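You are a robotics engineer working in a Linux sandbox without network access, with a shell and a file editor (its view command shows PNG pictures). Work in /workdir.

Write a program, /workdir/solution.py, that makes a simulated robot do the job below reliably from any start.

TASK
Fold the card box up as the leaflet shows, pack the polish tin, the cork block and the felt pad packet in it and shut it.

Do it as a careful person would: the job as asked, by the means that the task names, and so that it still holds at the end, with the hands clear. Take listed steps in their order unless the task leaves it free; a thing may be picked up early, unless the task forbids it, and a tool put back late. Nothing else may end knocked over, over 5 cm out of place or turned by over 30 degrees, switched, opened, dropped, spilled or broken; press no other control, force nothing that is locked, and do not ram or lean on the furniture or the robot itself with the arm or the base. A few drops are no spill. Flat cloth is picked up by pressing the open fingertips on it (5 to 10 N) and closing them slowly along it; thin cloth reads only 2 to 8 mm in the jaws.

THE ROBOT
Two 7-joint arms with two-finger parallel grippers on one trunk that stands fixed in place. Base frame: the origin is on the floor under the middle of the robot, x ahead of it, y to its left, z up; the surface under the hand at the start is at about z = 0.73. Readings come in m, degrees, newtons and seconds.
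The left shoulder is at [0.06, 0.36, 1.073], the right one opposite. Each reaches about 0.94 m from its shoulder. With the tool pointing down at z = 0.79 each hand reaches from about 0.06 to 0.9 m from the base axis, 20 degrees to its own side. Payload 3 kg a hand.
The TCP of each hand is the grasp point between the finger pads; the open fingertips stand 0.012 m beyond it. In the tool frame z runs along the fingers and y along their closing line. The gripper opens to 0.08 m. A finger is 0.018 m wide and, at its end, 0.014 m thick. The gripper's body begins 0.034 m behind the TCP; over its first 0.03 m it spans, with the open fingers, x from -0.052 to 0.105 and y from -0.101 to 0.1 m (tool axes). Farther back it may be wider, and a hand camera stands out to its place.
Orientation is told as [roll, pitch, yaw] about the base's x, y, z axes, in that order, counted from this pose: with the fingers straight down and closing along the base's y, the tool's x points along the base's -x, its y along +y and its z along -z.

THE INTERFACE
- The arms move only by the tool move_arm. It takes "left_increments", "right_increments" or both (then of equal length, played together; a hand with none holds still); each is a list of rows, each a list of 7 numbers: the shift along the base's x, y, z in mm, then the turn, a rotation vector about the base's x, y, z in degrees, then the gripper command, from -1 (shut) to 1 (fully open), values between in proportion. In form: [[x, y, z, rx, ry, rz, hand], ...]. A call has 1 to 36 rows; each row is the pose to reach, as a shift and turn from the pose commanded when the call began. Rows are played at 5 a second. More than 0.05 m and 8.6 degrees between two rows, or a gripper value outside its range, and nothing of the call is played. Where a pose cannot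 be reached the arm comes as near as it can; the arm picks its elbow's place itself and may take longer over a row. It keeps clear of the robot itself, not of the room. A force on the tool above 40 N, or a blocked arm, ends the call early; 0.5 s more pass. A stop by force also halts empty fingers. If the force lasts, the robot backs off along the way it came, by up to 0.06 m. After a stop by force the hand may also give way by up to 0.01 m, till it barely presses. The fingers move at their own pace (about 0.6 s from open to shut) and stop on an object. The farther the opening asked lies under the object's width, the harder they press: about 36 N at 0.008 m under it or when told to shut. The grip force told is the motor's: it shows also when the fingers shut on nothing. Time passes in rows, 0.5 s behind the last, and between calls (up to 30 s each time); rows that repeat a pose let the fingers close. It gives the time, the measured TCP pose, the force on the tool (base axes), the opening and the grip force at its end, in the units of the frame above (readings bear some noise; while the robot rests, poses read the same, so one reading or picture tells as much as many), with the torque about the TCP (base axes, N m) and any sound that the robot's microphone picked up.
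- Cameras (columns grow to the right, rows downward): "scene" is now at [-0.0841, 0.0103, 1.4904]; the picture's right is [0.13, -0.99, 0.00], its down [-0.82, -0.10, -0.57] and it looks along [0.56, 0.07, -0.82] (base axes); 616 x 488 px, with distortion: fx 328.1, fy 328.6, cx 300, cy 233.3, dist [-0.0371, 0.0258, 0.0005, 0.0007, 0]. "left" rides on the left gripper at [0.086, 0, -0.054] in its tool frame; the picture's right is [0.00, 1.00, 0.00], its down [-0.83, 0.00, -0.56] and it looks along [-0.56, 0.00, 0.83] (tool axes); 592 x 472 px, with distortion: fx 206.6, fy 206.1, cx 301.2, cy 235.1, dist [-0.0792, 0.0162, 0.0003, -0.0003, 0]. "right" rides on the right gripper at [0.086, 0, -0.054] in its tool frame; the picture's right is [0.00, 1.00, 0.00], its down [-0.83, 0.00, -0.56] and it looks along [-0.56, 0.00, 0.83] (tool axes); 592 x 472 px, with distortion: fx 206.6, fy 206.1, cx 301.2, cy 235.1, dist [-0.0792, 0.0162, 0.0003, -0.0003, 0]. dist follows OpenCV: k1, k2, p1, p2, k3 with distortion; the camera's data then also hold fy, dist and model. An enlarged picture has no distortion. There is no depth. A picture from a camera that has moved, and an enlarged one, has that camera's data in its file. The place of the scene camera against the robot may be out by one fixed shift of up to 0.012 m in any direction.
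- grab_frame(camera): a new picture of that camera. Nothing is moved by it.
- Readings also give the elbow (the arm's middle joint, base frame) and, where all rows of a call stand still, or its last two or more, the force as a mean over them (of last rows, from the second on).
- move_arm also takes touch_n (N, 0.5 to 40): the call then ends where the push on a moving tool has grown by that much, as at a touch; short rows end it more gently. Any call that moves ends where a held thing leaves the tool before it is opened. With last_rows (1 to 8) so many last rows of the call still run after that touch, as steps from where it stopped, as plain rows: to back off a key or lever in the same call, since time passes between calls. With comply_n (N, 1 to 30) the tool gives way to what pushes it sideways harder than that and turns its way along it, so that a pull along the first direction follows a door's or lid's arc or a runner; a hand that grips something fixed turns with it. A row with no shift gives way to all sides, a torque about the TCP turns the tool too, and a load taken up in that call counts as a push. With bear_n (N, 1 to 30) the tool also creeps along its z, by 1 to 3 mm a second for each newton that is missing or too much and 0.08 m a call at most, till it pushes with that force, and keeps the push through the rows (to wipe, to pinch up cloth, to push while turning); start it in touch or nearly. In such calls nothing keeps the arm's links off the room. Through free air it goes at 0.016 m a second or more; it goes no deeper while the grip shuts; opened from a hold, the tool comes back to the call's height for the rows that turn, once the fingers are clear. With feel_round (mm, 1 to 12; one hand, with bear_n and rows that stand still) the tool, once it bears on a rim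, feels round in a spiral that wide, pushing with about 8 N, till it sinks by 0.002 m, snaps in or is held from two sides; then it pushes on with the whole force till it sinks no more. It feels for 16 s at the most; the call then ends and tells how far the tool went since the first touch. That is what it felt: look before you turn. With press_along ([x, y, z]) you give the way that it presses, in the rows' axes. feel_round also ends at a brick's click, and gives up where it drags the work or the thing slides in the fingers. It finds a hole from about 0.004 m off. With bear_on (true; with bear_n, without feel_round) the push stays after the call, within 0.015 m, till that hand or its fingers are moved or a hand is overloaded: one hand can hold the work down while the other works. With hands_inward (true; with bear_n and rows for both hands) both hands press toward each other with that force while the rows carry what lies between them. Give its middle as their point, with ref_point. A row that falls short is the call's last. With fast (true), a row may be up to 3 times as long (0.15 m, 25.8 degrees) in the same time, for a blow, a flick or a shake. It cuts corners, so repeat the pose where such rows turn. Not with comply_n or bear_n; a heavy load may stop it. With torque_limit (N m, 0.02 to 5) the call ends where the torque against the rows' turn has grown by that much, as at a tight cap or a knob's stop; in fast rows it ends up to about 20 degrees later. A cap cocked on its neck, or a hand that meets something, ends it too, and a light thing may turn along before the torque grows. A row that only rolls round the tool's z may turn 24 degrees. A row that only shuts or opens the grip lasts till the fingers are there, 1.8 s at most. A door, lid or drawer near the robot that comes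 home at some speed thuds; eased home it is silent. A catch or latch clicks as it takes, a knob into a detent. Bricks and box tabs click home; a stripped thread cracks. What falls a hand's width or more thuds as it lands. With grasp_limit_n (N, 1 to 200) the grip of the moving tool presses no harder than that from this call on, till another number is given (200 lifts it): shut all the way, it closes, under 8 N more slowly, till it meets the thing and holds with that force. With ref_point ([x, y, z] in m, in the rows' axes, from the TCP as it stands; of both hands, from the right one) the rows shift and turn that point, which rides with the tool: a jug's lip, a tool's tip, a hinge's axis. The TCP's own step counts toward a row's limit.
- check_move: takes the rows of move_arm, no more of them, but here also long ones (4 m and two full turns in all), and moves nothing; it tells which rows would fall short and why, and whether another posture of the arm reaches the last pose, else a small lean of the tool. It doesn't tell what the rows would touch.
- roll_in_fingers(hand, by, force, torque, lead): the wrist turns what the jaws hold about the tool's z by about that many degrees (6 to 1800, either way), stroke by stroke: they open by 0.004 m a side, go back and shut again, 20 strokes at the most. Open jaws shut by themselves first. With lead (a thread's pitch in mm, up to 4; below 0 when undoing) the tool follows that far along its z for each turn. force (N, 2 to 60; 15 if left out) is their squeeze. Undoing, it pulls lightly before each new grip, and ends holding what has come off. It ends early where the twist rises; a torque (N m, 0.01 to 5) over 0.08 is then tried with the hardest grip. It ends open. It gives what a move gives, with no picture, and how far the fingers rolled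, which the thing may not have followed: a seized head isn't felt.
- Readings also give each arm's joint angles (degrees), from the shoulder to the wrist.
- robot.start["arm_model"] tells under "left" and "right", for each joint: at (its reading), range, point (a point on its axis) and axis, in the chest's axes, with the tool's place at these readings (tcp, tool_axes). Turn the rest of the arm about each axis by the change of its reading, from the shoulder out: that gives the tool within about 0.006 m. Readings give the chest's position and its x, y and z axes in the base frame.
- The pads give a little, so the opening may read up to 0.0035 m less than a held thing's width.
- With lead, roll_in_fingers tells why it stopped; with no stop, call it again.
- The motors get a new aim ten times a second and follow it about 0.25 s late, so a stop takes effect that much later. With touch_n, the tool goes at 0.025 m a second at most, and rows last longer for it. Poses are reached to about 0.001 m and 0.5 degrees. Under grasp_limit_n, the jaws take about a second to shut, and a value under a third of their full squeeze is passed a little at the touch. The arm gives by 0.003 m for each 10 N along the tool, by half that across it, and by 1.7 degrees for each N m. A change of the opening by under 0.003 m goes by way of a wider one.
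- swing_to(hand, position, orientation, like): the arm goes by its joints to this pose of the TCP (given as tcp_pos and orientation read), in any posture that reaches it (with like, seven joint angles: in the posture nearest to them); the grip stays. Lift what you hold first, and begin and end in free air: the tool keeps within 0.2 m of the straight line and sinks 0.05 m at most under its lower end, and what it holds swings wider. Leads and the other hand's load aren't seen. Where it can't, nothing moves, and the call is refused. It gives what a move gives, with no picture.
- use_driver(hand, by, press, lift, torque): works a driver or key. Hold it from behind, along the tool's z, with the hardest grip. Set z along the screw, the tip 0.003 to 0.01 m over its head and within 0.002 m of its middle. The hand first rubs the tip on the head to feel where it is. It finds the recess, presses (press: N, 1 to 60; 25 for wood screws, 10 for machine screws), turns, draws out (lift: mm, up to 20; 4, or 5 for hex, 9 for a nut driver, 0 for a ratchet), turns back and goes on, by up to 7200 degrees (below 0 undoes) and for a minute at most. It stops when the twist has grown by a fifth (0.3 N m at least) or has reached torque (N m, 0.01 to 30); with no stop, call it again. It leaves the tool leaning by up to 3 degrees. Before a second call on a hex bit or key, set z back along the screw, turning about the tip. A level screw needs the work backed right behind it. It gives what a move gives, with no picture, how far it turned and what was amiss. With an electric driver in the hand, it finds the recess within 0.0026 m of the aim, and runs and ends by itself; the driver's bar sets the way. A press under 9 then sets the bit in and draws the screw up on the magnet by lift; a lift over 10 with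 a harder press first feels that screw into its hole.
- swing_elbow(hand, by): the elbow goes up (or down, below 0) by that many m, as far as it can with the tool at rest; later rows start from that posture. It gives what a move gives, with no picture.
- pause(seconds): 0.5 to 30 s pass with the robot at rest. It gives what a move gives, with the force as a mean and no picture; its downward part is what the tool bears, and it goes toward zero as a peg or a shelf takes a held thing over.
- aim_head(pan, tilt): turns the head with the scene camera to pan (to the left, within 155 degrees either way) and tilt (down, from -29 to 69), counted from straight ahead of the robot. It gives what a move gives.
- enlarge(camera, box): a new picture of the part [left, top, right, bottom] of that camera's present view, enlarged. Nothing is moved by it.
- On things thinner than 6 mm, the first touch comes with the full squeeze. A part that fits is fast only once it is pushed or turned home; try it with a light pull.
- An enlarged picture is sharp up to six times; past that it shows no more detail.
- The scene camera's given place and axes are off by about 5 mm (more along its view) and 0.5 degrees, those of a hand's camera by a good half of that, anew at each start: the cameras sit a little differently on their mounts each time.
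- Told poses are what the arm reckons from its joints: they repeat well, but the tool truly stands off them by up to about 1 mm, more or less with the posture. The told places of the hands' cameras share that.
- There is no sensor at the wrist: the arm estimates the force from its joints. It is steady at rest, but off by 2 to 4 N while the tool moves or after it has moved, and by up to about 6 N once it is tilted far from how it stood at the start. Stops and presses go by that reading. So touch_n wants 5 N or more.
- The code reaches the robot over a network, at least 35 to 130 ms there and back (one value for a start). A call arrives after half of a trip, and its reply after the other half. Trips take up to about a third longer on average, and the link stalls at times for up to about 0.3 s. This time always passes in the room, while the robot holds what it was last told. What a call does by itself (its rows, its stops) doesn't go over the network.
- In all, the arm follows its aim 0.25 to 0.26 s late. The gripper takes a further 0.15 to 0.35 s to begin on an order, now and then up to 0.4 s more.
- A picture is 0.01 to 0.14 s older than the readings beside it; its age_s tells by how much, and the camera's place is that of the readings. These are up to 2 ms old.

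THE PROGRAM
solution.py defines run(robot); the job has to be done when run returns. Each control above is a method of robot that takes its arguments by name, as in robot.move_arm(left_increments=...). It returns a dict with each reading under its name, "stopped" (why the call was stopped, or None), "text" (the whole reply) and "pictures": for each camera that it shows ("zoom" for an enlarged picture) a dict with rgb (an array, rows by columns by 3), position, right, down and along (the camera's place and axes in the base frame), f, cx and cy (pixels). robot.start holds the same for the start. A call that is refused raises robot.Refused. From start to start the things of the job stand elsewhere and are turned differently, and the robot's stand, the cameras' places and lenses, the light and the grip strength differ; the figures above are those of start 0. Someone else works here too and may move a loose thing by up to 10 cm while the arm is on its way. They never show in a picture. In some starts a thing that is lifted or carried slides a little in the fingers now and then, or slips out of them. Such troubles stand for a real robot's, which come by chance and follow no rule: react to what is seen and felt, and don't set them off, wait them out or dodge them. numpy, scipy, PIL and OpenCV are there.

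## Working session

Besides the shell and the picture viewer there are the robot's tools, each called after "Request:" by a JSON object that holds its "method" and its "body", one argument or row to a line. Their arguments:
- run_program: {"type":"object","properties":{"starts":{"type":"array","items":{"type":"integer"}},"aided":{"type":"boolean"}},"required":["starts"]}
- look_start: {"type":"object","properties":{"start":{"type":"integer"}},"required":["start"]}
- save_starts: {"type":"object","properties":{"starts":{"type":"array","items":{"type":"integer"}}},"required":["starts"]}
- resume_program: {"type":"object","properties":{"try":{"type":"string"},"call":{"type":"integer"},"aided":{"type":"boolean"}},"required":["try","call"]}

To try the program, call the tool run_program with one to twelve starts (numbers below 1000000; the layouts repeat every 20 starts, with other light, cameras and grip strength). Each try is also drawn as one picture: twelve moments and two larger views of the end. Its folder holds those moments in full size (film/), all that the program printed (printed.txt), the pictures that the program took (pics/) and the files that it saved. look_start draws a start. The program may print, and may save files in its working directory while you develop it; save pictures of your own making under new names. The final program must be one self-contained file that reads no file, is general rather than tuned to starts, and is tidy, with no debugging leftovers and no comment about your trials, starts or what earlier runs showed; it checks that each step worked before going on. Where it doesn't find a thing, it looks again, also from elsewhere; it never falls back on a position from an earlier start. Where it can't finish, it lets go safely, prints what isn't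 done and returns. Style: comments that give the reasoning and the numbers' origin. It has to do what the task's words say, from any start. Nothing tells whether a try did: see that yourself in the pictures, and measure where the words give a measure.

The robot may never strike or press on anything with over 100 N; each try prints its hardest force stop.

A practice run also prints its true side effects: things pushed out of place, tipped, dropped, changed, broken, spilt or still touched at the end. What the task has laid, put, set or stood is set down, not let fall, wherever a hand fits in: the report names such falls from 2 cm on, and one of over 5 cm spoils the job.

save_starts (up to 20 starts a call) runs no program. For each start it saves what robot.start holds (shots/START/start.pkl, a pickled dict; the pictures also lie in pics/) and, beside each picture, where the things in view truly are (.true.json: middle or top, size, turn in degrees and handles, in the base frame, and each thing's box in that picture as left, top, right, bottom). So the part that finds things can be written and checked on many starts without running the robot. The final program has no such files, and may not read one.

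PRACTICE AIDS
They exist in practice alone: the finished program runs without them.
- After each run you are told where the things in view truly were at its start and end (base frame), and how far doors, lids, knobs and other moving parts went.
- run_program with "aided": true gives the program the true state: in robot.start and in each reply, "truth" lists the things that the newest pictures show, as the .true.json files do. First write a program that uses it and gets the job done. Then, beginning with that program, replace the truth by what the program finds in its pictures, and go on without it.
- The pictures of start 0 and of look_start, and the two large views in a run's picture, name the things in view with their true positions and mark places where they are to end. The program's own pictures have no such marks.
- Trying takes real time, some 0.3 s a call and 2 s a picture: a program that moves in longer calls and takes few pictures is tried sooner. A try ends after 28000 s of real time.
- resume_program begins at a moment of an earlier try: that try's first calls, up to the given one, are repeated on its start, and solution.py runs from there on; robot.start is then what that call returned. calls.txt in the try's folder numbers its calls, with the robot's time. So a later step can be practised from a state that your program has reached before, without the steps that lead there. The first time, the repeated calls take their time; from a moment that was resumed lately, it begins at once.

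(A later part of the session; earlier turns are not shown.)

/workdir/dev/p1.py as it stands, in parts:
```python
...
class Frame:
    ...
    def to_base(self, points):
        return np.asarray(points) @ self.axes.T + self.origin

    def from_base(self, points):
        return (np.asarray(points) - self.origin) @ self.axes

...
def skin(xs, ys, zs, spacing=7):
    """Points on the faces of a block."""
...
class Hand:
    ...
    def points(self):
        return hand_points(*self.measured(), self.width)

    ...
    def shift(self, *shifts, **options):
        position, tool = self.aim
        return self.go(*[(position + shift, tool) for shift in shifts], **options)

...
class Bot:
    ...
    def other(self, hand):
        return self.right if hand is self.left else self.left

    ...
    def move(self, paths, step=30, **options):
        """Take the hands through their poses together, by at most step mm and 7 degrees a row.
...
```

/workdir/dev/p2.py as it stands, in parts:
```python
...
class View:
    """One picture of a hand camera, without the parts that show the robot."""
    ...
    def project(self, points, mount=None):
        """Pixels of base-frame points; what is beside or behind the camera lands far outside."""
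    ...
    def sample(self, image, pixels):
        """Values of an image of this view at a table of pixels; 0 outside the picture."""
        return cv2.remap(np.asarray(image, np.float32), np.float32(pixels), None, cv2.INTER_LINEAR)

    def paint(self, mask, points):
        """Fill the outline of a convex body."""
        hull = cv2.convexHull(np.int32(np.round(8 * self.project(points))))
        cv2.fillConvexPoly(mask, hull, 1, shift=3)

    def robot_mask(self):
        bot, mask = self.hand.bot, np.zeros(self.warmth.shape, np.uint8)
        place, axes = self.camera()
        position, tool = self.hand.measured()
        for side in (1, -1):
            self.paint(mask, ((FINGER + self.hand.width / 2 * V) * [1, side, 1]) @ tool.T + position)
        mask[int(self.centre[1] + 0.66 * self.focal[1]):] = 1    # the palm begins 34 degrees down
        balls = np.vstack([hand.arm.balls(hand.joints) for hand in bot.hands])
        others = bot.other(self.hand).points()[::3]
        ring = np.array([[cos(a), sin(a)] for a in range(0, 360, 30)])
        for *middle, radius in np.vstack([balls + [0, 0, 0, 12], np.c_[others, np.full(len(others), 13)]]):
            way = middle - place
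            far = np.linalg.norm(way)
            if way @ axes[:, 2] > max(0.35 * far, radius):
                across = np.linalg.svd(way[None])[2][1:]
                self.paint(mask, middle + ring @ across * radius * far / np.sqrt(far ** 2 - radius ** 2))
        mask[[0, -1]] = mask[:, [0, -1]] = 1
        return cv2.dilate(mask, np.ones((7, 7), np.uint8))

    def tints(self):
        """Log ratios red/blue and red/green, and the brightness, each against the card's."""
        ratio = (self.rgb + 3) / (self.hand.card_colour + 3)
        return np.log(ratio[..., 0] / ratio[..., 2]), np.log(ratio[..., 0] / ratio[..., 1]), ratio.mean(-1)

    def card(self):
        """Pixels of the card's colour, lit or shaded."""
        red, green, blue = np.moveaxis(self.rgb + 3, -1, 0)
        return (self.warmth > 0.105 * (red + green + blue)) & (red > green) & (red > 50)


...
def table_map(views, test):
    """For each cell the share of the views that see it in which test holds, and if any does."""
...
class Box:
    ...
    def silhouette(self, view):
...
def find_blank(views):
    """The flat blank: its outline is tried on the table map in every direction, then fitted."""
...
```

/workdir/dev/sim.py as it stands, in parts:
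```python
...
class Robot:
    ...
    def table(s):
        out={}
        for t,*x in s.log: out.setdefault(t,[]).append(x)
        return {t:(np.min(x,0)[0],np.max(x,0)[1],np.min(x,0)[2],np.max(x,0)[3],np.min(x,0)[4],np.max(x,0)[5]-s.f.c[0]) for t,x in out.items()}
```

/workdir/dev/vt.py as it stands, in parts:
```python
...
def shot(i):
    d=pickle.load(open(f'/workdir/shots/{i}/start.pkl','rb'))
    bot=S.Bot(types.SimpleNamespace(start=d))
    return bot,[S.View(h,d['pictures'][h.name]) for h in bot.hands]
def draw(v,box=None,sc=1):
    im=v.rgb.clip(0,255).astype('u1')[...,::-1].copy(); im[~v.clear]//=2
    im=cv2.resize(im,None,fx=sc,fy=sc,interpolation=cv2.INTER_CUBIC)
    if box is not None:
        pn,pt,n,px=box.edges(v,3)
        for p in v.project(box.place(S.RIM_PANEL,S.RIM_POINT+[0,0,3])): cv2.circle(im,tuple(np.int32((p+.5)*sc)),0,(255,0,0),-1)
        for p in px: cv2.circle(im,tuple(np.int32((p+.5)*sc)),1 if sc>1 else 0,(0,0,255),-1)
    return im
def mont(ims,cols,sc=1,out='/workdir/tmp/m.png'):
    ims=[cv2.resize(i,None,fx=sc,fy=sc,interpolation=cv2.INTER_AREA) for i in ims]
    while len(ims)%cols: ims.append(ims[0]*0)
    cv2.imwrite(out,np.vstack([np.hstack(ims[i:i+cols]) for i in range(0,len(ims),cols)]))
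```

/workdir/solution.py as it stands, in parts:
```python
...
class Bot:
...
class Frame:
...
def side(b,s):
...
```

View /workdir/tmp/m.png

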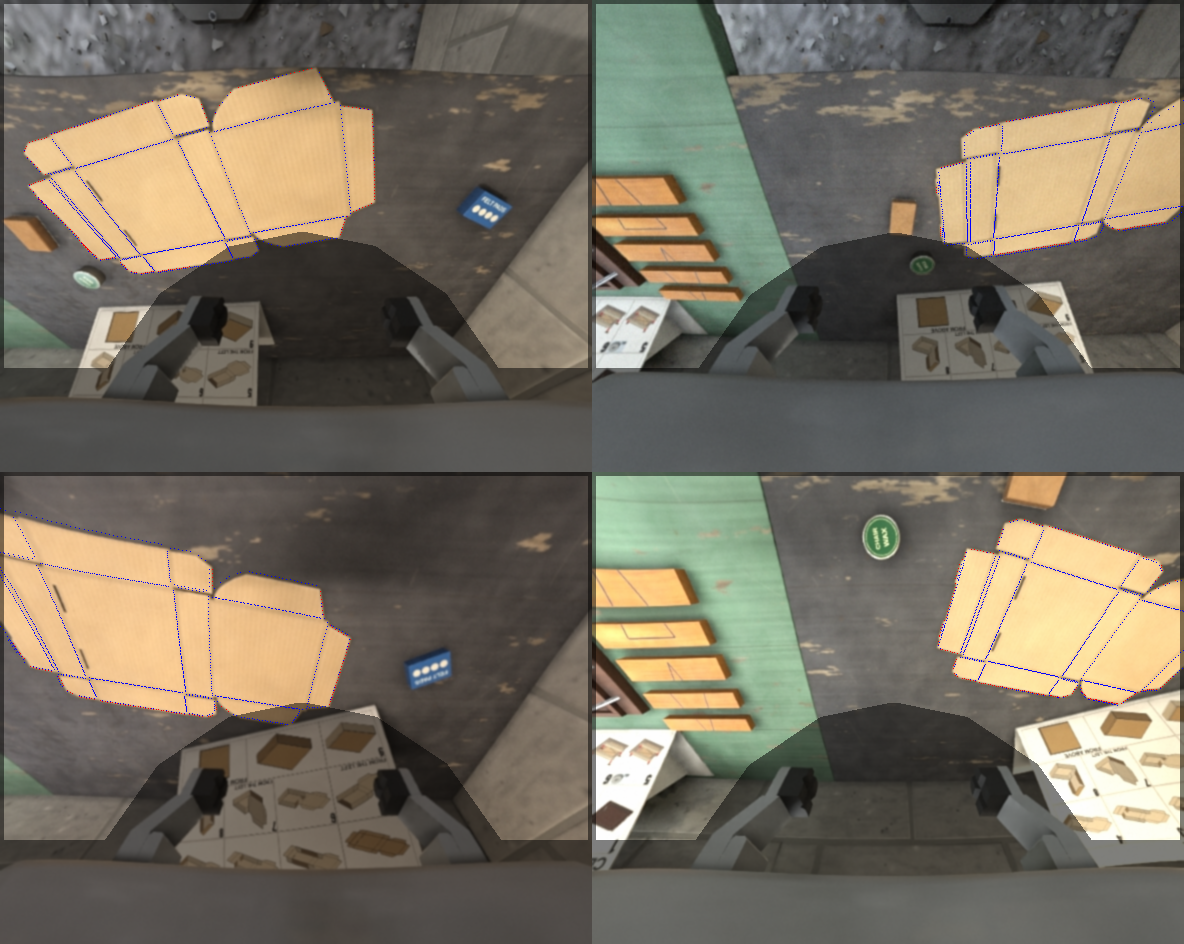

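```bash
cd /workdir; python3 - <<'E'
s=open('dev/p2.py').read()
s=s.replace("""        balls = np.vstack([hand.arm.balls(hand.joints) for hand in bot.hands])
        others = bot.other(self.hand).points()[::3]
""","""        other = bot.other(self.hand)
        balls = np.vstack([self.hand.arm.balls(self.hand.joints)[:-5], other.arm.balls(other.joints)])
        others = other.points()[::3]
""")
s=s.replace('''    def card(self):
''','''    def table(self):
        """Pixels of the bare table: grey and about half as bright as the card."""
        red_blue, red_green, brightness = self.tints()
        return (brightness < 0.72) & (abs(red_blue + 0.3) < 0.3) & (abs(red_green + 0.08) < 0.14)

    def paper(self):
        red_blue, red_green, brightness = self.tints()
        return (brightness > 0.8) & (abs(red_blue + 0.4) < 0.2) & (abs(red_green + 0.14) < 0.12)

    def card(self):
''')
open('dev/p2.py','w').write(s)
E
cat > tmp/t2.py <<'E'
import sys; sys.path.insert(0,'dev')
from vt import *
ims=[]
for i in (2,8,13,6,0,18):
    bot,vs=shot(i); b=S.find_blank(vs)
    for v in vs:
        m=(cv2.erode(b.silhouette(v),np.ones((7,7)))>0)&v.clear
        v.hand.card_colour=np.median(v.rgb[m],0)
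    v=vs[i%3==0]
    rb,rg,L=v.tints(); o=np.zeros(v.rgb.shape,'u1')
    o[v.table()]=60; o[v.card()]=(100,180,220); o[v.paper()]=255; o[(rb>.13)&(rg>.07)&(L>.35)]=(0,0,255); o[rb<-.85]=(255,0,0); o[rg<-.3]|=np.uint8((0,200,0)); o[~v.clear]//=3
    ims+=[draw(v)[:380],o[:380]]
mont(ims,4,.75)
E
python3 tmp/t2.py
```

```text
(no output)
```

View /workdir/tmp/m.png

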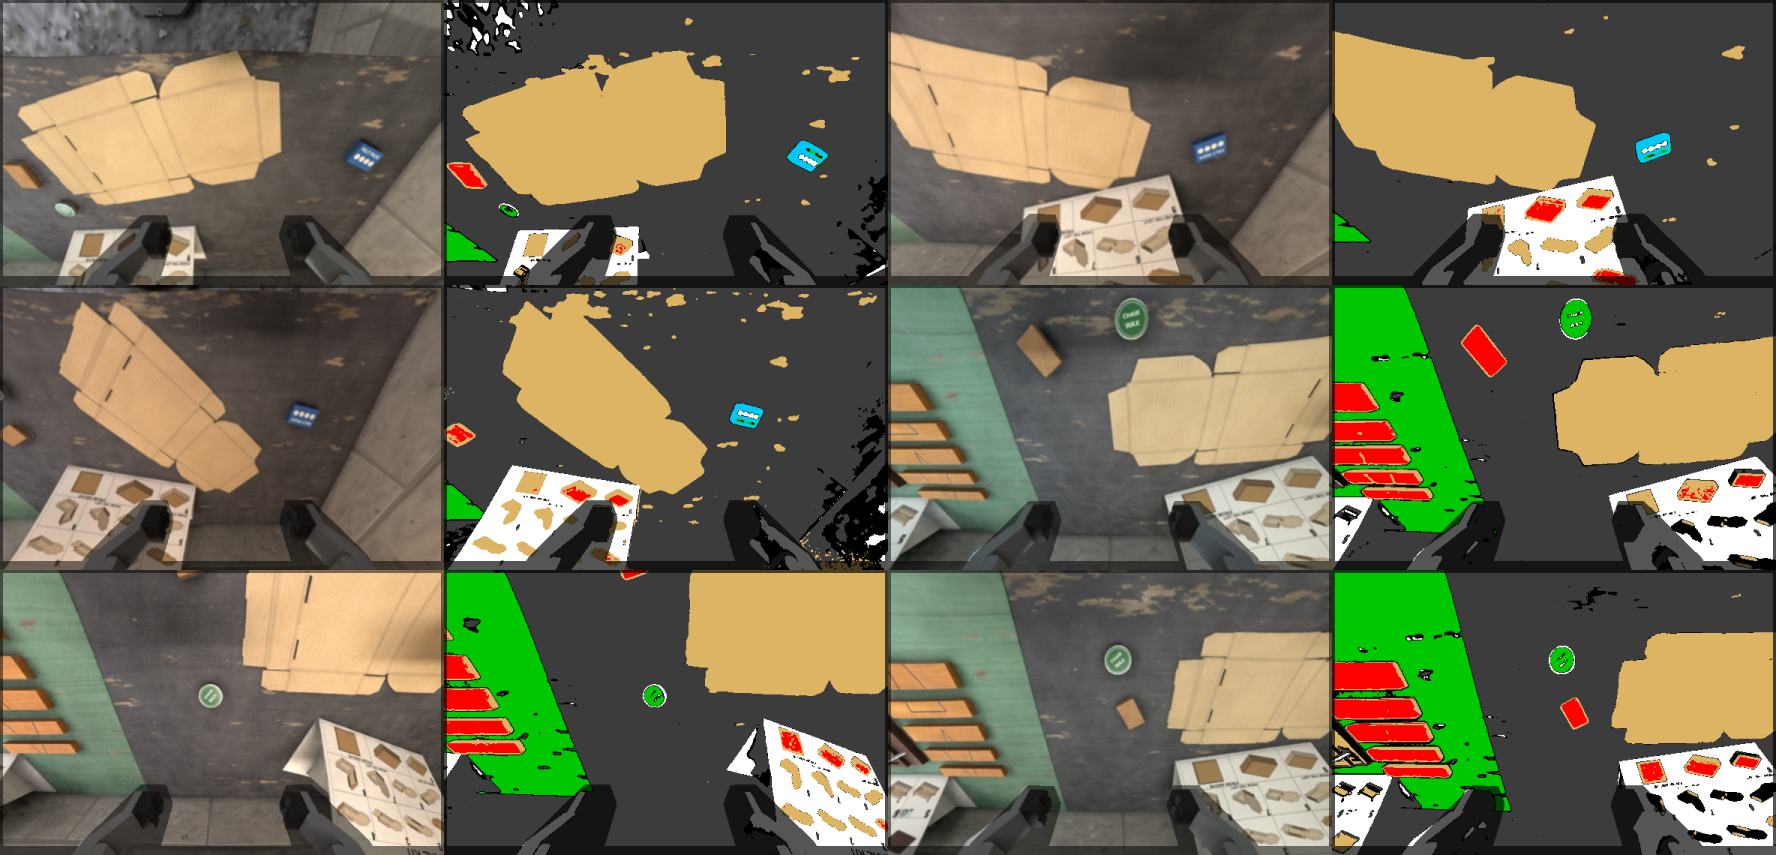

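```bash
cd /workdir; cat > dev/p3.py <<'E'


# ---------------------------------------------------------------------------- things and room

class Thing:
    """One of the things to pack, lying flat; yaw is that of its long side."""

    def __init__(self, name, size, colour):
        self.name, self.size, self.colour = name, vec(*size), colour
        self.round = size[0] == size[1]
        self.radius = size[0] / 2 if self.round else np.hypot(*size[:2]) / 2
        self.frame = None

    def corners(self, frame=None):
        if self.round:
            rim = [(cos(a), sin(a)) for a in range(0, 360, 20)]
        else:
            rim = [(1, 1), (1, -1), (-1, -1), (-1, 1)]
        points = [(x / 2, y / 2, z) for z in (0, 1) for x, y in rim] * self.size
        return (frame or self.frame).to_base(points)

    def points(self, frame=None):
        points = skin(*zip(self.size * [-0.5, -0.5, 0], self.size * [0.5, 0.5, 1]), 5)
        if self.round:
            points[:, :2] /= np.maximum(1, np.linalg.norm(points[:, :2], axis=1) / self.radius)[:, None]
        return (frame or self.frame).to_base(points)

    def find(self, views, near=None):
        """Look for a patch of the right colour and size that has only table or card round it."""
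        rows, columns = np.mgrid[-13:14, -13:14]
        away = CELL * np.hypot(rows, columns)
        disc, ring = [np.float32(part / part.sum()) for part in (away < 22, abs(away - 56) < 8)]
        best = (0.5, None, None)
        for view in views:
            pixels = view.project(MAP + 12 * Z)
            own = self.colour(view) & view.clear
            foreign = ~(view.table() | view.card()) & view.clear
            score = (cv2.filter2D(view.sample(own, pixels), -1, disc)
                     - 1.5 * cv2.filter2D(view.sample(foreign, pixels), -1, ring))
            # Of two views the nearer one is the better.
            score -= np.linalg.norm(MAP - view.told_place, axis=2) / 4000
            if near is not None:
                score[np.linalg.norm(MAP[..., :2] - near[:2], axis=2) > 150] = 0
            if score.max() > best[0]:
                best = (score.max(), view, MAP.reshape(-1, 3)[score.argmax()])
        return best[1] is not None and self.fit(best[1], best[2])

    def fit(self, view, guess):
        """Shift and turn the thing until its outline covers its colour best."""
        gain = (2.0 * self.colour(view) - 1) * view.clear

        def cover(pose):
            mask = np.zeros(gain.shape, np.uint8)
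            view.paint(mask, self.corners(Frame(*pose)))
            return gain[mask > 0].mean() if mask.any() else -1

        pose = max((vec(*guess[:2], yaw) for yaw in range(-90, 90, 15)), key=cover)
        for step in (6, 6, 3, 3, 1.5, 1.5):
            for way in np.eye(3)[:2 if self.round else 3]:
                # The best fit is a plateau where the patch is a little small: take its middle.
                tries = pose + step * np.arange(-2, 3)[:, None] * way
                covers = np.array([cover(one) for one in tries])
                pose = tries[covers > covers.max() - 0.015].mean(0)
        if cover(pose) < 0.3:
            return False
        self.frame = Frame(*pose)
        return True


def closed(mask, size=7):
    """Fill in print and highlights."""
    return cv2.morphologyEx(np.uint8(mask), cv2.MORPH_CLOSE, np.ones((size, size), np.uint8)) > 0


# Each threshold lies about halfway between the thing's tint and that of the table or the card.
def cork_colour(view):
    red_blue, red_green, brightness = view.tints()
    return closed((red_blue > 0.12) & (red_green > 0.06) & (brightness > 0.3), 3)


def packet_colour(view):
    return closed(view.tints()[0] < -0.85, 15)


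def tin_colour(view):
    """Green, or white where the lid glares and at the rim."""
    red_blue, red_green, brightness = view.tints()
    shiny = (red_blue < -0.25) & (brightness > 0.75)
    return closed((red_green < -0.3) | shiny) & ~packet_colour(view)


def find_leaflet(views):
    """Points on the leaflet, a tent 420 wide, 265 high and 193 deep that stands behind the work."""
    paper, _ = table_map(views, lambda view: closed(view.paper(), 25))
    paper[abs(MAP[..., 1]) > 550] = 0    # farther out it would be out of the arms' way
    count, labels, stats, _ = cv2.connectedComponentsWithStats(np.uint8(paper > 0.6))
    if count < 2 or stats[1:, cv2.CC_STAT_AREA].max() * CELL ** 2 < 10000:
        return None
    cells = MAP[labels == 1 + stats[1:, cv2.CC_STAT_AREA].argmax()]

    # Only its foot is mapped truly: the near border along which most cells lie.
    def foot(yaw):
        local = Frame(yaw=yaw).from_base(cells)
        return local[local[:, 0] < np.percentile(local[:, 0], 0.5) + 2 * CELL]

    yaw = max(range(-50, 51), key=lambda angle: len(foot(angle)))
    edge = foot(yaw)
    missing = max(420 - np.ptp(edge[:, 1]), 10)    # an end that is hidden may be either
    along = np.arange(edge[:, 1].min() - missing, edge[:, 1].max() + missing, 8)
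    depth = np.r_[np.arange(0, 135, 3.0), np.arange(135, 193, 2.0)]
    height = np.interp(depth, [0, 135, 193], [0, 265, 0])
    points = [(edge[:, 0].min() - CELL / 2 + u, v, z) for u, z in zip(depth, height) for v in along]
    return Frame(yaw=yaw).to_base(points)


def find_wall(views):
    """The y of the wall to the left: where the table's brightness steps up all along."""
    brightness, seen = table_map(views, lambda view: np.log(view.tints()[2]))
    band, ys = abs(MAP[:, 0, 0] - 600) < 130, MAP[0, :, 1]
    steps = (brightness[band, 4:] - brightness[band, :-4]) * seen[band, 4:] * seen[band, :-4]
    steps = np.percentile(steps, 30, axis=0) * (ys[2:-2] > 480)
    return ys[2:-2][steps.argmax()] if steps.max() > 0.1 else ys[-1]
E
cat > dev/shim.py <<'E'


# ---- dev shim (not in the final program)
import pickle
np.set_printoptions(precision=1,suppress=True,linewidth=200)
SHORT={'right side':'Rs','left side':'Ls','right front ear':'Rfe','left front ear':'Lfe','right back ear':'Rbe','left back ear':'Lbe','front wall':'fw','wall top':'wt','inner wall':'iw','back wall':'bw','lid':'lid','right lid wing':'Rw','left lid wing':'Lw','lid flap':'fl'}
class Spy:
    def __init__(s,r): s._r=r; s.start=r.start; s.Refused=r.Refused; s.n=0; s.last=r.start; s.seen={}; s.log=open('log.txt','w'); s.k=0
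    def __getattr__(s,name):
        def f(**k):
            out=getattr(s._r,name)(**k); s.n+=1
            if name=='grab_frame':
                p=dict(out['pictures'][k['camera']]); p['rgb']=cv2.imencode('.png',p['rgb'])[1]
                pickle.dump(dict(cam=k['camera'],pic=p,truth=out.get('truth'),reply={a:b for a,b in s.last.items() if a!='pictures'},model=s.start.get('arm_model')),open('v%03d.pkl'%s.n,'wb'))
            else: s.last=out
            import inspect
            who='/'.join(x.function for x in inspect.stack(0)[1:8] if x.function not in('call','play','move','go','shift','run','main','<listcomp>','<module>','__init__','<lambda>') and x.filename==__file__)
            new={}
            for t in out.get('truth') or []:
                n=t['name']
                if n=='card box': new['box']='%d,%d,y%d,t%d'%(round(1000*t['centre'][0]),round(1000*t['centre'][1]),t['yaw'],t['tilt'])
                elif n[9:] in SHORT: new[SHORT[n[9:]]]='%d'%round(t['now'])
                elif n in('polish tin','cork block','felt pad packet'): new[n[:4]]='%d,%d,%d,y%d,t%d'%(*[round(1000*x) for x in t['centre']],t['yaw'],t['tilt'])
            ch=' '.join('%s=%s'%(a,b) for a,b in new.items() if s.seen.get(a,'0')!=b); s.seen.update(new)
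            o='%d %.0fs %s %s'%(s.n,s.last['clock'],name[:4],who)
            if name!='grab_frame':
                for h in('left','right'):
                    if h+'_increments' in k or k.get('hand')==h or name=='pause': o+=' %s(%.0f,%.0f,%.1f)'%(h[0].upper(),*(np.array(out[h+'_tcp_pos'])*1000-[0,0,730]))
                o+=' F %d,%d,%d|%d,%d,%d'%(*np.round(out['left_ft_force']),*np.round(out['right_ft_force']))
                o+=' '+' '.join(l for l in out['text'].split('\n') if 'heard' in l or 'out of reach' in l)+(' STOP '+out['stopped'][:150] if out['stopped'] else '')
            s.log.write(o+' '+ch+'\n'); s.log.flush(); return out
        return f
E
cat > dev/x_survey.py <<'E'
def run(robot):
    bot=Bot(Spy(robot))
    for x,y,z in ((400,230,380),(570,260,360)):
        bot.move({h:[(vec(x,y*h.arm.side,z),DOWN,OPEN)] for h in bot.hands},step=45)
        [View(h) for h in bot.hands]
    t=time.time()
    for i in range(10):
        bot.left.shift(vec(0,0,20*(-1)**i))
    print(time.time()-t, time.ctime())
import time
E
cat > dev/mk.sh <<'E'
#!/bin/bash
# mk.sh [extra files]: parts + extras -> solution.py
cd /workdir; cat dev/p[0-9].py "$@" > solution.py; python3 -m py_compile solution.py
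E
dev/mk.sh dev/shim.py dev/x_survey.py
```

```text
(no output)
```

Request:
{"method": "run_program", "body": {
  "starts": [0,1,2,3,5,6,8,10,13,14,15,16],
  "aided": true
}}

```text
start 0: the program ran to its end; ended at 14 s after 16 calls; force stops 0; side effects: none; picture: runs/032_start0/film.png
truly, at the start (base frame, m): card box middle [0.466, -0.038, 0.731], turned -1.0 degrees; polish tin middle [0.607, -0.302, 0.74], turned 137.0 degrees; card box inside top [0.466, -0.036, 0.733], turned -1.0 degrees; cork block middle [0.368, -0.333, 0.739], turned 13.0 degrees; felt pad packet middle [0.453, 0.5, 0.74], turned 62.0 degrees; card box right lid wing middle [0.57, 0.19, 0.731], turned to 0.0 degrees (shut 90.0, open 0.0); card box right back ear middle [0.578, 0.076, 0.731], turned to 0.0 degrees (shut 90.0, open 0.0); leaflet middle [0.818, 0.144, 0.863], turned -107.0 degrees; card box lid middle [0.469, 0.188, 0.731], turned to 0.0 degrees (shut 90.0, open 0.0); card box back wall middle [0.468, 0.078, 0.731], turned to -0.0 degrees (shut 90.0, open 0.0); card box lid flap middle [0.471, 0.294, 0.731], turned to 0.0 degrees (shut 90.0, open 0.0); card box right front ear middle [0.575, -0.157, 0.731], turned to -0.0 degrees (shut 90.0, open 0.0); card box right side middle [0.577, -0.04, 0.731], turned to 0.0 degrees (shut 90.0, open 0.0); card box inner wall middle [0.464, -0.208, 0.731], turned to 0.0 degrees (shut 90.0, open 0.0); card box wall top middle [0.464, -0.181, 0.731], turned to -0.0 degrees (shut 90.0, open 0.0); card box left lid wing middle [0.368, 0.193, 0.731], turned to 0.0 degrees (shut 90.0, open 0.0)
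truly, at the end (base frame, m): card box middle [0.466, -0.038, 0.731], turned -1.0 degrees; polish tin middle [0.607, -0.302, 0.74], turned 137.0 degrees; card box inside top [0.466, -0.036, 0.733], turned -1.0 degrees; cork block middle [0.368, -0.333, 0.739], turned 13.0 degrees; felt pad packet middle [0.453, 0.5, 0.74], turned 62.0 degrees; card box right lid wing middle [0.57, 0.19, 0.731], turned to 0.0 degrees (shut 90.0, open 0.0); card box right front ear middle [0.575, -0.157, 0.731], turned to -0.0 degrees (shut 90.0, open 0.0); card box lid flap middle [0.471, 0.294, 0.731], turned to 0.0 degrees (shut 90.0, open 0.0); card box inner wall middle [0.464, -0.208, 0.731], turned to 0.0 degrees (shut 90.0, open 0.0); card box lid middle [0.469, 0.188, 0.731], turned to 0.0 degrees (shut 90.0, open 0.0); card box wall top middle [0.464, -0.181, 0.731], turned to -0.0 degrees (shut 90.0, open 0.0); leaflet middle [0.818, 0.144, 0.863], turned -107.0 degrees; card box front wall middle [0.464, -0.154, 0.731], turned to -0.0 degrees (shut 90.0, open 0.0); card box right back ear middle [0.578, 0.076, 0.731], turned to 0.0 degrees (shut 90.0, open 0.0); card box back wall middle [0.468, 0.078, 0.731], turned to -0.0 degrees (shut 90.0, open 0.0); card box left lid wing middle [0.368, 0.193, 0.731], turned to 0.0 degrees (shut 90.0, open 0.0)
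truly, parts that move: card box right lid wing turns from 90 (shut) to 0 (open) degrees: 0 at the start, 0 to 0 on the way, 0 at the end; card box right back ear turns from 90 (shut) to 0 (open) degrees: 0 at the start, 0 to 0 on the way, 0 at the end; card box lid turns from 90 (shut) to 0 (open) degrees: 0 at the start, 0 to 0 on the way, 0 at the end; card box back wall turns from 90 (shut) to 0 (open) degrees: -0 at the start, -0 to -0 on the way, -0 at the end; card box lid flap turns from 90 (shut) to 0 (open) degrees: 0 at the start, 0 to 0 on the way, 0 at the end; card box right front ear turns from 90 (shut) to 0 (open) degrees: -0 at the start, -0 to -0 on the way, -0 at the end; card box right side turns from 90 (shut) to 0 (open) degrees: 0 at the start, 0 to 0 on the way, 0 at the end; card box inner wall turns from 90 (shut) to 0 (open) degrees: 0 at the start, 0 to 0 on the way, 0 at the end
8.697288751602173 Wed Dec 23 14:00:40 2026

start 1: the program ran to its end; ended at 13 s after 16 calls; force stops 0; side effects: none; picture: runs/032_start1/film.png
truly, at the start (base frame, m): card box middle [0.619, 0.207, 0.731], turned 172.0 degrees; polish tin middle [0.764, -0.22, 0.74], turned 79.0 degrees; card box inside top [0.619, 0.205, 0.733], turned 172.0 degrees; cork block middle [0.659, -0.213, 0.739], turned 84.0 degrees; felt pad packet middle [0.587, 0.492, 0.74], turned 114.0 degrees; card box right front ear middle [0.527, 0.339, 0.731], turned to -0.0 degrees (shut 90.0, open 0.0); card box lid flap middle [0.571, -0.122, 0.731], turned to 0.0 degrees (shut 90.0, open 0.0); card box right side middle [0.51, 0.223, 0.731], turned to 0.0 degrees (shut 90.0, open 0.0); card box left lid wing middle [0.685, -0.035, 0.731], turned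 to 0.0 degrees (shut 90.0, open 0.0); card box front wall middle [0.636, 0.322, 0.731], turned to -0.0 degrees (shut 90.0, open 0.0); card box wall top middle [0.64, 0.349, 0.731], turned to -0.0 degrees (shut 90.0, open 0.0); card box lid middle [0.586, -0.017, 0.731], turned to 0.0 degrees (shut 90.0, open 0.0); card box inner wall middle [0.644, 0.375, 0.731], turned to 0.0 degrees (shut 90.0, open 0.0); card box right back ear middle [0.493, 0.109, 0.731], turned to 0.0 degrees (shut 90.0, open 0.0); card box right lid wing middle [0.486, -0.005, 0.731], turned to 0.0 degrees (shut 90.0, open 0.0); card box back wall middle [0.602, 0.093, 0.731], turned to -0.0 degrees (shut 90.0, open 0.0)
truly, at the end (base frame, m): card box middle [0.619, 0.207, 0.731], turned 172.0 degrees; polish tin middle [0.764, -0.22, 0.74], turned 79.0 degrees; card box inside top [0.619, 0.205, 0.733], turned 172.0 degrees; cork block middle [0.659, -0.213, 0.739], turned 84.0 degrees; felt pad packet middle [0.587, 0.492, 0.74], turned 114.0 degrees; card box right side middle [0.51, 0.223, 0.731], turned to 0.0 degrees (shut 90.0, open 0.0); card box front wall middle [0.636, 0.322, 0.731], turned to -0.0 degrees (shut 90.0, open 0.0); card box right front ear middle [0.527, 0.339, 0.731], turned to -0.0 degrees (shut 90.0, open 0.0); card box wall top middle [0.64, 0.349, 0.731], turned to -0.0 degrees (shut 90.0, open 0.0); card box inner wall middle [0.644, 0.375, 0.731], turned to 0.0 degrees (shut 90.0, open 0.0); card box lid flap middle [0.571, -0.122, 0.731], turned to 0.0 degrees (shut 90.0, open 0.0); card box right back ear middle [0.493, 0.109, 0.731], turned to 0.0 degrees (shut 90.0, open 0.0); card box back wall middle [0.602, 0.093, 0.731], turned to -0.0 degrees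 (shut 90.0, open 0.0); card box left side middle [0.729, 0.191, 0.731], turned to 0.0 degrees (shut 90.0, open 0.0); card box left front ear middle [0.745, 0.307, 0.731], turned to -0.0 degrees (shut 90.0, open 0.0); card box left back ear middle [0.712, 0.077, 0.731], turned to 0.0 degrees (shut 90.0, open 0.0)
truly, parts that move: card box right front ear turns from 90 (shut) to 0 (open) degrees: -0 at the start, -0 to -0 on the way, -0 at the end; card box lid flap turns from 90 (shut) to 0 (open) degrees: 0 at the start, 0 to 0 on the way, 0 at the end; card box right side turns from 90 (shut) to 0 (open) degrees: 0 at the start, 0 to 0 on the way, 0 at the end; card box left lid wing turns from 90 (shut) to 0 (open) degrees: 0 at the start, 0 to 0 on the way, 0 at the end; card box front wall turns from 90 (shut) to 0 (open) degrees: -0 at the start, -0 to -0 on the way, -0 at the end; card box wall top turns from 90 (shut) to 0 (open) degrees: -0 at the start, -0 to -0 on the way, -0 at the end; card box lid turns from 90 (shut) to 0 (open) degrees: 0 at the start, 0 to 0 on the way, 0 at the end; card box inner wall turns from 90 (shut) to 0 (open) degrees: 0 at the start, 0 to 0 on the way, 0 at the end
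8.440260171890259 Wed Dec 23 14:00:39 2026

start 2: the program ran to its end; ended at 14 s after 16 calls; force stops 0; side effects: none; picture: runs/032_start2/film.png
truly, at the start (base frame, m): card box middle [0.624, 0.066, 0.731], turned 12.0 degrees; polish tin middle [0.788, -0.149, 0.74], turned -154.0 degrees; card box inside top [0.624, 0.068, 0.733], turned 12.0 degrees; cork block middle [0.675, -0.195, 0.739], turned 176.0 degrees; felt pad packet middle [0.622, 0.607, 0.74], turned 67.0 degrees; card box lid middle [0.579, 0.288, 0.731], turned to 0.0 degrees (shut 90.0, open 0.0); card box lid flap middle [0.558, 0.391, 0.731], turned to 0.0 degrees (shut 90.0, open 0.0); card box left lid wing middle [0.48, 0.27, 0.731], turned to 0.0 degrees (shut 90.0, open 0.0); card box right lid wing middle [0.677, 0.311, 0.731], turned to 0.0 degrees (shut 90.0, open 0.0); card box back wall middle [0.601, 0.179, 0.731], turned to -0.0 degrees (shut 90.0, open 0.0); card box left back ear middle [0.493, 0.157, 0.731], turned to 0.0 degrees (shut 90.0, open 0.0); card box right back ear middle [0.709, 0.201, 0.731], turned to 0.0 degrees (shut 90.0, open 0.0); card box inner wall middle [0.659, -0.101, 0.731], turned to 0.0 degrees (shut 90.0, open 0.0); card box left front ear middle [0.54, -0.071, 0.731], turned to -0.0 degrees (shut 90.0, open 0.0); card box wall top middle [0.653, -0.074, 0.731], turned to -0.0 degrees (shut 90.0, open 0.0); card box front wall middle [0.648, -0.047, 0.731], turned to -0.0 degrees (shut 90.0, open 0.0)
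truly, at the end (base frame, m): card box middle [0.624, 0.066, 0.731], turned 12.0 degrees; polish tin middle [0.788, -0.149, 0.74], turned -154.0 degrees; card box inside top [0.624, 0.068, 0.733], turned 12.0 degrees; cork block middle [0.675, -0.195, 0.739], turned 176.0 degrees; felt pad packet middle [0.622, 0.607, 0.74], turned 67.0 degrees; card box lid middle [0.579, 0.288, 0.731], turned to 0.0 degrees (shut 90.0, open 0.0); card box back wall middle [0.601, 0.179, 0.731], turned to -0.0 degrees (shut 90.0, open 0.0); card box left lid wing middle [0.48, 0.27, 0.731], turned to 0.0 degrees (shut 90.0, open 0.0); card box right lid wing middle [0.677, 0.311, 0.731], turned to 0.0 degrees (shut 90.0, open 0.0); card box left back ear middle [0.493, 0.157, 0.731], turned to 0.0 degrees (shut 90.0, open 0.0); card box lid flap middle [0.558, 0.391, 0.731], turned to 0.0 degrees (shut 90.0, open 0.0); card box right back ear middle [0.709, 0.201, 0.731], turned to 0.0 degrees (shut 90.0, open 0.0); card box inner wall middle [0.659, -0.101, 0.731], turned to 0.0 degrees (shut 90.0, open 0.0); card box left front ear middle [0.54, -0.071, 0.731], turned to -0.0 degrees (shut 90.0, open 0.0); card box wall top middle [0.653, -0.074, 0.731], turned to -0.0 degrees (shut 90.0, open 0.0); card box left side middle [0.516, 0.044, 0.731], turned to 0.0 degrees (shut 90.0, open 0.0)
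truly, parts that move: card box lid turns from 90 (shut) to 0 (open) degrees: 0 at the start, 0 to 0 on the way, 0 at the end; card box lid flap turns from 90 (shut) to 0 (open) degrees: 0 at the start, 0 to 0 on the way, 0 at the end; card box left lid wing turns from 90 (shut) to 0 (open) degrees: 0 at the start, 0 to 0 on the way, 0 at the end; card box right lid wing turns from 90 (shut) to 0 (open) degrees: 0 at the start, 0 to 0 on the way, 0 at the end; card box back wall turns from 90 (shut) to 0 (open) degrees: -0 at the start, -0 to -0 on the way, -0 at the end; card box left back ear turns from 90 (shut) to 0 (open) degrees: 0 at the start, 0 to 0 on the way, 0 at the end; card box right back ear turns from 90 (shut) to 0 (open) degrees: 0 at the start, 0 to 0 on the way, 0 at the end; card box inner wall turns from 90 (shut) to 0 (open) degrees: 0 at the start, 0 to 0 on the way, 0 at the end
8.290724992752075 Wed Dec 23 14:00:40 2026

start 3: the program ran to its end; ended at 14 s after 16 calls; force stops 0; side effects: none; picture: runs/032_start3/film.png
truly, at the start (base frame, m): card box middle [0.663, 0.166, 0.731], turned 136.0 degrees; polish tin middle [0.759, -0.364, 0.74], turned 7.0 degrees; card box inside top [0.661, 0.165, 0.733], turned 136.0 degrees; cork block middle [0.691, -0.082, 0.739], turned -74.0 degrees; felt pad packet middle [0.696, 0.508, 0.74], turned 81.0 degrees; card box right side middle [0.583, 0.243, 0.731], turned to 0.0 degrees (shut 90.0, open 0.0); card box right front ear middle [0.664, 0.328, 0.731], turned to -0.0 degrees (shut 90.0, open 0.0); card box right back ear middle [0.503, 0.159, 0.731], turned to 0.0 degrees (shut 90.0, open 0.0); card box lid flap middle [0.433, -0.074, 0.731], turned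 to 0.0 degrees (shut 90.0, open 0.0); card box left lid wing middle [0.577, -0.069, 0.731], turned to 0.0 degrees (shut 90.0, open 0.0); card box front wall middle [0.743, 0.25, 0.731], turned to -0.0 degrees (shut 90.0, open 0.0); card box wall top middle [0.761, 0.27, 0.731], turned to -0.0 degrees (shut 90.0, open 0.0); card box lid middle [0.506, 0.002, 0.731], turned to 0.0 degrees (shut 90.0, open 0.0); card box back wall middle [0.583, 0.082, 0.731], turned to -0.0 degrees (shut 90.0, open 0.0); card box inner wall middle [0.78, 0.289, 0.731], turned to 0.0 degrees (shut 90.0, open 0.0); card box left back ear middle [0.663, 0.007, 0.731], turned to 0.0 degrees (shut 90.0, open 0.0)
truly, at the end (base frame, m): card box middle [0.663, 0.166, 0.731], turned 136.0 degrees; polish tin middle [0.759, -0.364, 0.74], turned 7.0 degrees; card box inside top [0.661, 0.165, 0.733], turned 136.0 degrees; cork block middle [0.691, -0.082, 0.739], turned -74.0 degrees; felt pad packet middle [0.696, 0.508, 0.74], turned 81.0 degrees; card box right side middle [0.583, 0.243, 0.731], turned to 0.0 degrees (shut 90.0, open 0.0); card box right front ear middle [0.664, 0.328, 0.731], turned to -0.0 degrees (shut 90.0, open 0.0); card box right back ear middle [0.503, 0.159, 0.731], turned to 0.0 degrees (shut 90.0, open 0.0); card box front wall middle [0.743, 0.25, 0.731], turned to -0.0 degrees (shut 90.0, open 0.0); card box back wall middle [0.583, 0.082, 0.731], turned to -0.0 degrees (shut 90.0, open 0.0); card box left lid wing middle [0.577, -0.069, 0.731], turned to 0.0 degrees (shut 90.0, open 0.0); card box wall top middle [0.761, 0.27, 0.731], turned to -0.0 degrees (shut 90.0, open 0.0); card box inner wall middle [0.78, 0.289, 0.731], turned to 0.0 degrees (shut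 90.0, open 0.0); card box lid flap middle [0.433, -0.074, 0.731], turned to 0.0 degrees (shut 90.0, open 0.0); card box right lid wing middle [0.431, 0.07, 0.731], turned to 0.0 degrees (shut 90.0, open 0.0); card box left side middle [0.743, 0.09, 0.731], turned to 0.0 degrees (shut 90.0, open 0.0)
truly, parts that move: card box right side turns from 90 (shut) to 0 (open) degrees: 0 at the start, 0 to 0 on the way, 0 at the end; card box right front ear turns from 90 (shut) to 0 (open) degrees: -0 at the start, -0 to -0 on the way, -0 at the end; card box right back ear turns from 90 (shut) to 0 (open) degrees: 0 at the start, 0 to 0 on the way, 0 at the end; card box lid flap turns from 90 (shut) to 0 (open) degrees: 0 at the start, 0 to 0 on the way, 0 at the end; card box left lid wing turns from 90 (shut) to 0 (open) degrees: 0 at the start, 0 to 0 on the way, 0 at the end; card box front wall turns from 90 (shut) to 0 (open) degrees: -0 at the start, -0 to -0 on the way, -0 at the end; card box wall top turns from 90 (shut) to 0 (open) degrees: -0 at the start, -0 to -0 on the way, -0 at the end; card box lid turns from 90 (shut) to 0 (open) degrees: 0 at the start, 0 to 0 on the way, 0 at the end
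8.967709064483643 Wed Dec 23 14:00:16 2026

start 5: the program ran to its end; ended at 14 s after 16 calls; force stops 0; side effects: none; picture: runs/032_start5/film.png
truly, at the start (base frame, m): card box middle [0.418, -0.078, 0.731], turned 10.0 degrees; polish tin middle [0.473, -0.332, 0.74], turned -46.0 degrees; card box inside top [0.417, -0.077, 0.733], turned 10.0 degrees; cork block middle [0.675, -0.256, 0.739], turned -119.0 degrees; felt pad packet middle [0.55, 0.378, 0.74], turned 74.0 degrees; leaflet middle [0.769, 0.06, 0.863], turned -86.0 degrees; card box right back ear middle [0.506, 0.054, 0.731], turned to 0.0 degrees (shut 90.0, open 0.0); card box inner wall middle [0.448, -0.246, 0.731], turned to 0.0 degrees (shut 90.0, open 0.0); card box right front ear middle [0.547, -0.175, 0.731], turned to -0.0 degrees (shut 90.0, open 0.0); card box right lid wing middle [0.476, 0.165, 0.731], turned to 0.0 degrees (shut 90.0, open 0.0); card box wall top middle [0.443, -0.219, 0.731], turned to -0.0 degrees (shut 90.0, open 0.0); card box front wall middle [0.438, -0.192, 0.731], turned to -0.0 degrees (shut 90.0, open 0.0); card box right side middle [0.527, -0.059, 0.731], turned to 0.0 degrees (shut 90.0, open 0.0); card box back wall middle [0.397, 0.036, 0.731], turned to -0.0 degrees (shut 90.0, open 0.0); card box lid middle [0.378, 0.144, 0.731], turned to 0.0 degrees (shut 90.0, open 0.0); card box left front ear middle [0.33, -0.213, 0.731], turned to -0.0 degrees (shut 90.0, open 0.0)
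truly, at the end (base frame, m): card box middle [0.418, -0.078, 0.731], turned 10.0 degrees; polish tin middle [0.473, -0.332, 0.74], turned -46.0 degrees; card box inside top [0.417, -0.077, 0.733], turned 10.0 degrees; cork block middle [0.675, -0.256, 0.739], turned -119.0 degrees; felt pad packet middle [0.55, 0.378, 0.74], turned 74.0 degrees; card box right front ear middle [0.547, -0.175, 0.731], turned to -0.0 degrees (shut 90.0, open 0.0); card box inner wall middle [0.448, -0.246, 0.731], turned to 0.0 degrees (shut 90.0, open 0.0); card box right lid wing middle [0.476, 0.165, 0.731], turned to 0.0 degrees (shut 90.0, open 0.0); card box wall top middle [0.443, -0.219, 0.731], turned to -0.0 degrees (shut 90.0, open 0.0); card box front wall middle [0.438, -0.192, 0.731], turned to -0.0 degrees (shut 90.0, open 0.0); leaflet middle [0.769, 0.06, 0.863], turned -86.0 degrees; card box right side middle [0.527, -0.059, 0.731], turned to 0.0 degrees (shut 90.0, open 0.0); card box lid flap middle [0.359, 0.249, 0.731], turned to 0.0 degrees (shut 90.0, open 0.0); card box right back ear middle [0.506, 0.054, 0.731], turned to 0.0 degrees (shut 90.0, open 0.0); card box lid middle [0.378, 0.144, 0.731], turned to 0.0 degrees (shut 90.0, open 0.0); card box left front ear middle [0.33, -0.213, 0.731], turned to -0.0 degrees (shut 90.0, open 0.0)
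truly, parts that move: card box right back ear turns from 90 (shut) to 0 (open) degrees: 0 at the start, 0 to 0 on the way, 0 at the end; card box inner wall turns from 90 (shut) to 0 (open) degrees: 0 at the start, 0 to 0 on the way, 0 at the end; card box right front ear turns from 90 (shut) to 0 (open) degrees: -0 at the start, -0 to -0 on the way, -0 at the end; card box right lid wing turns from 90 (shut) to 0 (open) degrees: 0 at the start, 0 to 0 on the way, 0 at the end; card box wall top turns from 90 (shut) to 0 (open) degrees: -0 at the start, -0 to -0 on the way, -0 at the end; card box front wall turns from 90 (shut) to 0 (open) degrees: -0 at the start, -0 to -0 on the way, -0 at the end; card box right side turns from 90 (shut) to 0 (open) degrees: 0 at the start, 0 to 0 on the way, 0 at the end; card box back wall turns from 90 (shut) to 0 (open) degrees: -0 at the start, -0 to -0 on the way, -0 at the end
7.646067142486572 Wed Dec 23 14:01:01 2026

start 6: the program ran to its end; ended at 13 s after 16 calls; force stops 0; side effects: none; picture: runs/032_start6/film.png
truly, at the start (base frame, m): card box middle [0.549, 0.036, 0.731], turned -175.0 degrees; polish tin middle [0.398, -0.281, 0.74], turned 103.0 degrees; card box inside top [0.549, 0.034, 0.733], turned -175.0 degrees; cork block middle [0.441, -0.44, 0.739], turned -145.0 degrees; felt pad packet middle [0.419, 0.342, 0.74], turned -155.0 degrees; card box left front ear middle [0.648, 0.163, 0.731], turned to -0.0 degrees (shut 90.0, open 0.0); card box lid flap middle [0.579, -0.295, 0.731], turned to 0.0 degrees (shut 90.0, open 0.0); card box inner wall middle [0.534, 0.206, 0.731], turned to 0.0 degrees (shut 90.0, open 0.0); card box wall top middle [0.536, 0.179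, 0.731], turned to -0.0 degrees (shut 90.0, open 0.0); card box front wall middle [0.538, 0.152, 0.731], turned to -0.0 degrees (shut 90.0, open 0.0); card box lid middle [0.569, -0.189, 0.731], turned to 0.0 degrees (shut 90.0, open 0.0); card box right lid wing middle [0.469, -0.201, 0.731], turned to 0.0 degrees (shut 90.0, open 0.0); leaflet middle [0.823, 0.077, 0.863], turned -70.0 degrees; card box left lid wing middle [0.67, -0.183, 0.731], turned to 0.0 degrees (shut 90.0, open 0.0); card box left side middle [0.659, 0.046, 0.731], turned to 0.0 degrees (shut 90.0, open 0.0); card box right front ear middle [0.428, 0.143, 0.731], turned to -0.0 degrees (shut 90.0, open 0.0)
truly, at the end (base frame, m): card box middle [0.549, 0.036, 0.731], turned -175.0 degrees; polish tin middle [0.398, -0.281, 0.74], turned 103.0 degrees; card box inside top [0.549, 0.034, 0.733], turned -175.0 degrees; cork block middle [0.441, -0.44, 0.739], turned -145.0 degrees; felt pad packet middle [0.419, 0.342, 0.74], turned -155.0 degrees; card box lid flap middle [0.579, -0.295, 0.731], turned to 0.0 degrees (shut 90.0, open 0.0); card box inner wall middle [0.534, 0.206, 0.731], turned to 0.0 degrees (shut 90.0, open 0.0); card box lid middle [0.569, -0.189, 0.731], turned to 0.0 degrees (shut 90.0, open 0.0); card box wall top middle [0.536, 0.179, 0.731], turned to -0.0 degrees (shut 90.0, open 0.0); card box front wall middle [0.538, 0.152, 0.731], turned to -0.0 degrees (shut 90.0, open 0.0); card box right lid wing middle [0.469, -0.201, 0.731], turned to 0.0 degrees (shut 90.0, open 0.0); card box left front ear middle [0.648, 0.163, 0.731], turned to -0.0 degrees (shut 90.0, open 0.0); card box left lid wing middle [0.67, -0.183, 0.731], turned to 0.0 degrees (shut 90.0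, open 0.0); card box right front ear middle [0.428, 0.143, 0.731], turned to -0.0 degrees (shut 90.0, open 0.0); card box back wall middle [0.559, -0.079, 0.731], turned to -0.0 degrees (shut 90.0, open 0.0); leaflet middle [0.823, 0.077, 0.863], turned -70.0 degrees
truly, parts that move: card box left front ear turns from 90 (shut) to 0 (open) degrees: -0 at the start, -0 to -0 on the way, -0 at the end; card box lid flap turns from 90 (shut) to 0 (open) degrees: 0 at the start, 0 to 0 on the way, 0 at the end; card box inner wall turns from 90 (shut) to 0 (open) degrees: 0 at the start, 0 to 0 on the way, 0 at the end; card box wall top turns from 90 (shut) to 0 (open) degrees: -0 at the start, -0 to -0 on the way, -0 at the end; card box front wall turns from 90 (shut) to 0 (open) degrees: -0 at the start, -0 to -0 on the way, -0 at the end; card box lid turns from 90 (shut) to 0 (open) degrees: 0 at the start, 0 to 0 on the way, 0 at the end; card box right lid wing turns from 90 (shut) to 0 (open) degrees: 0 at the start, 0 to 0 on the way, 0 at the end; card box left lid wing turns from 90 (shut) to 0 (open) degrees: 0 at the start, 0 to 0 on the way, 0 at the end
9.348174095153809 Wed Dec 23 14:00:15 2026

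start 8: the program ran to its end; ended at 13 s after 16 calls; force stops 0; side effects: none; picture: runs/032_start8/film.png
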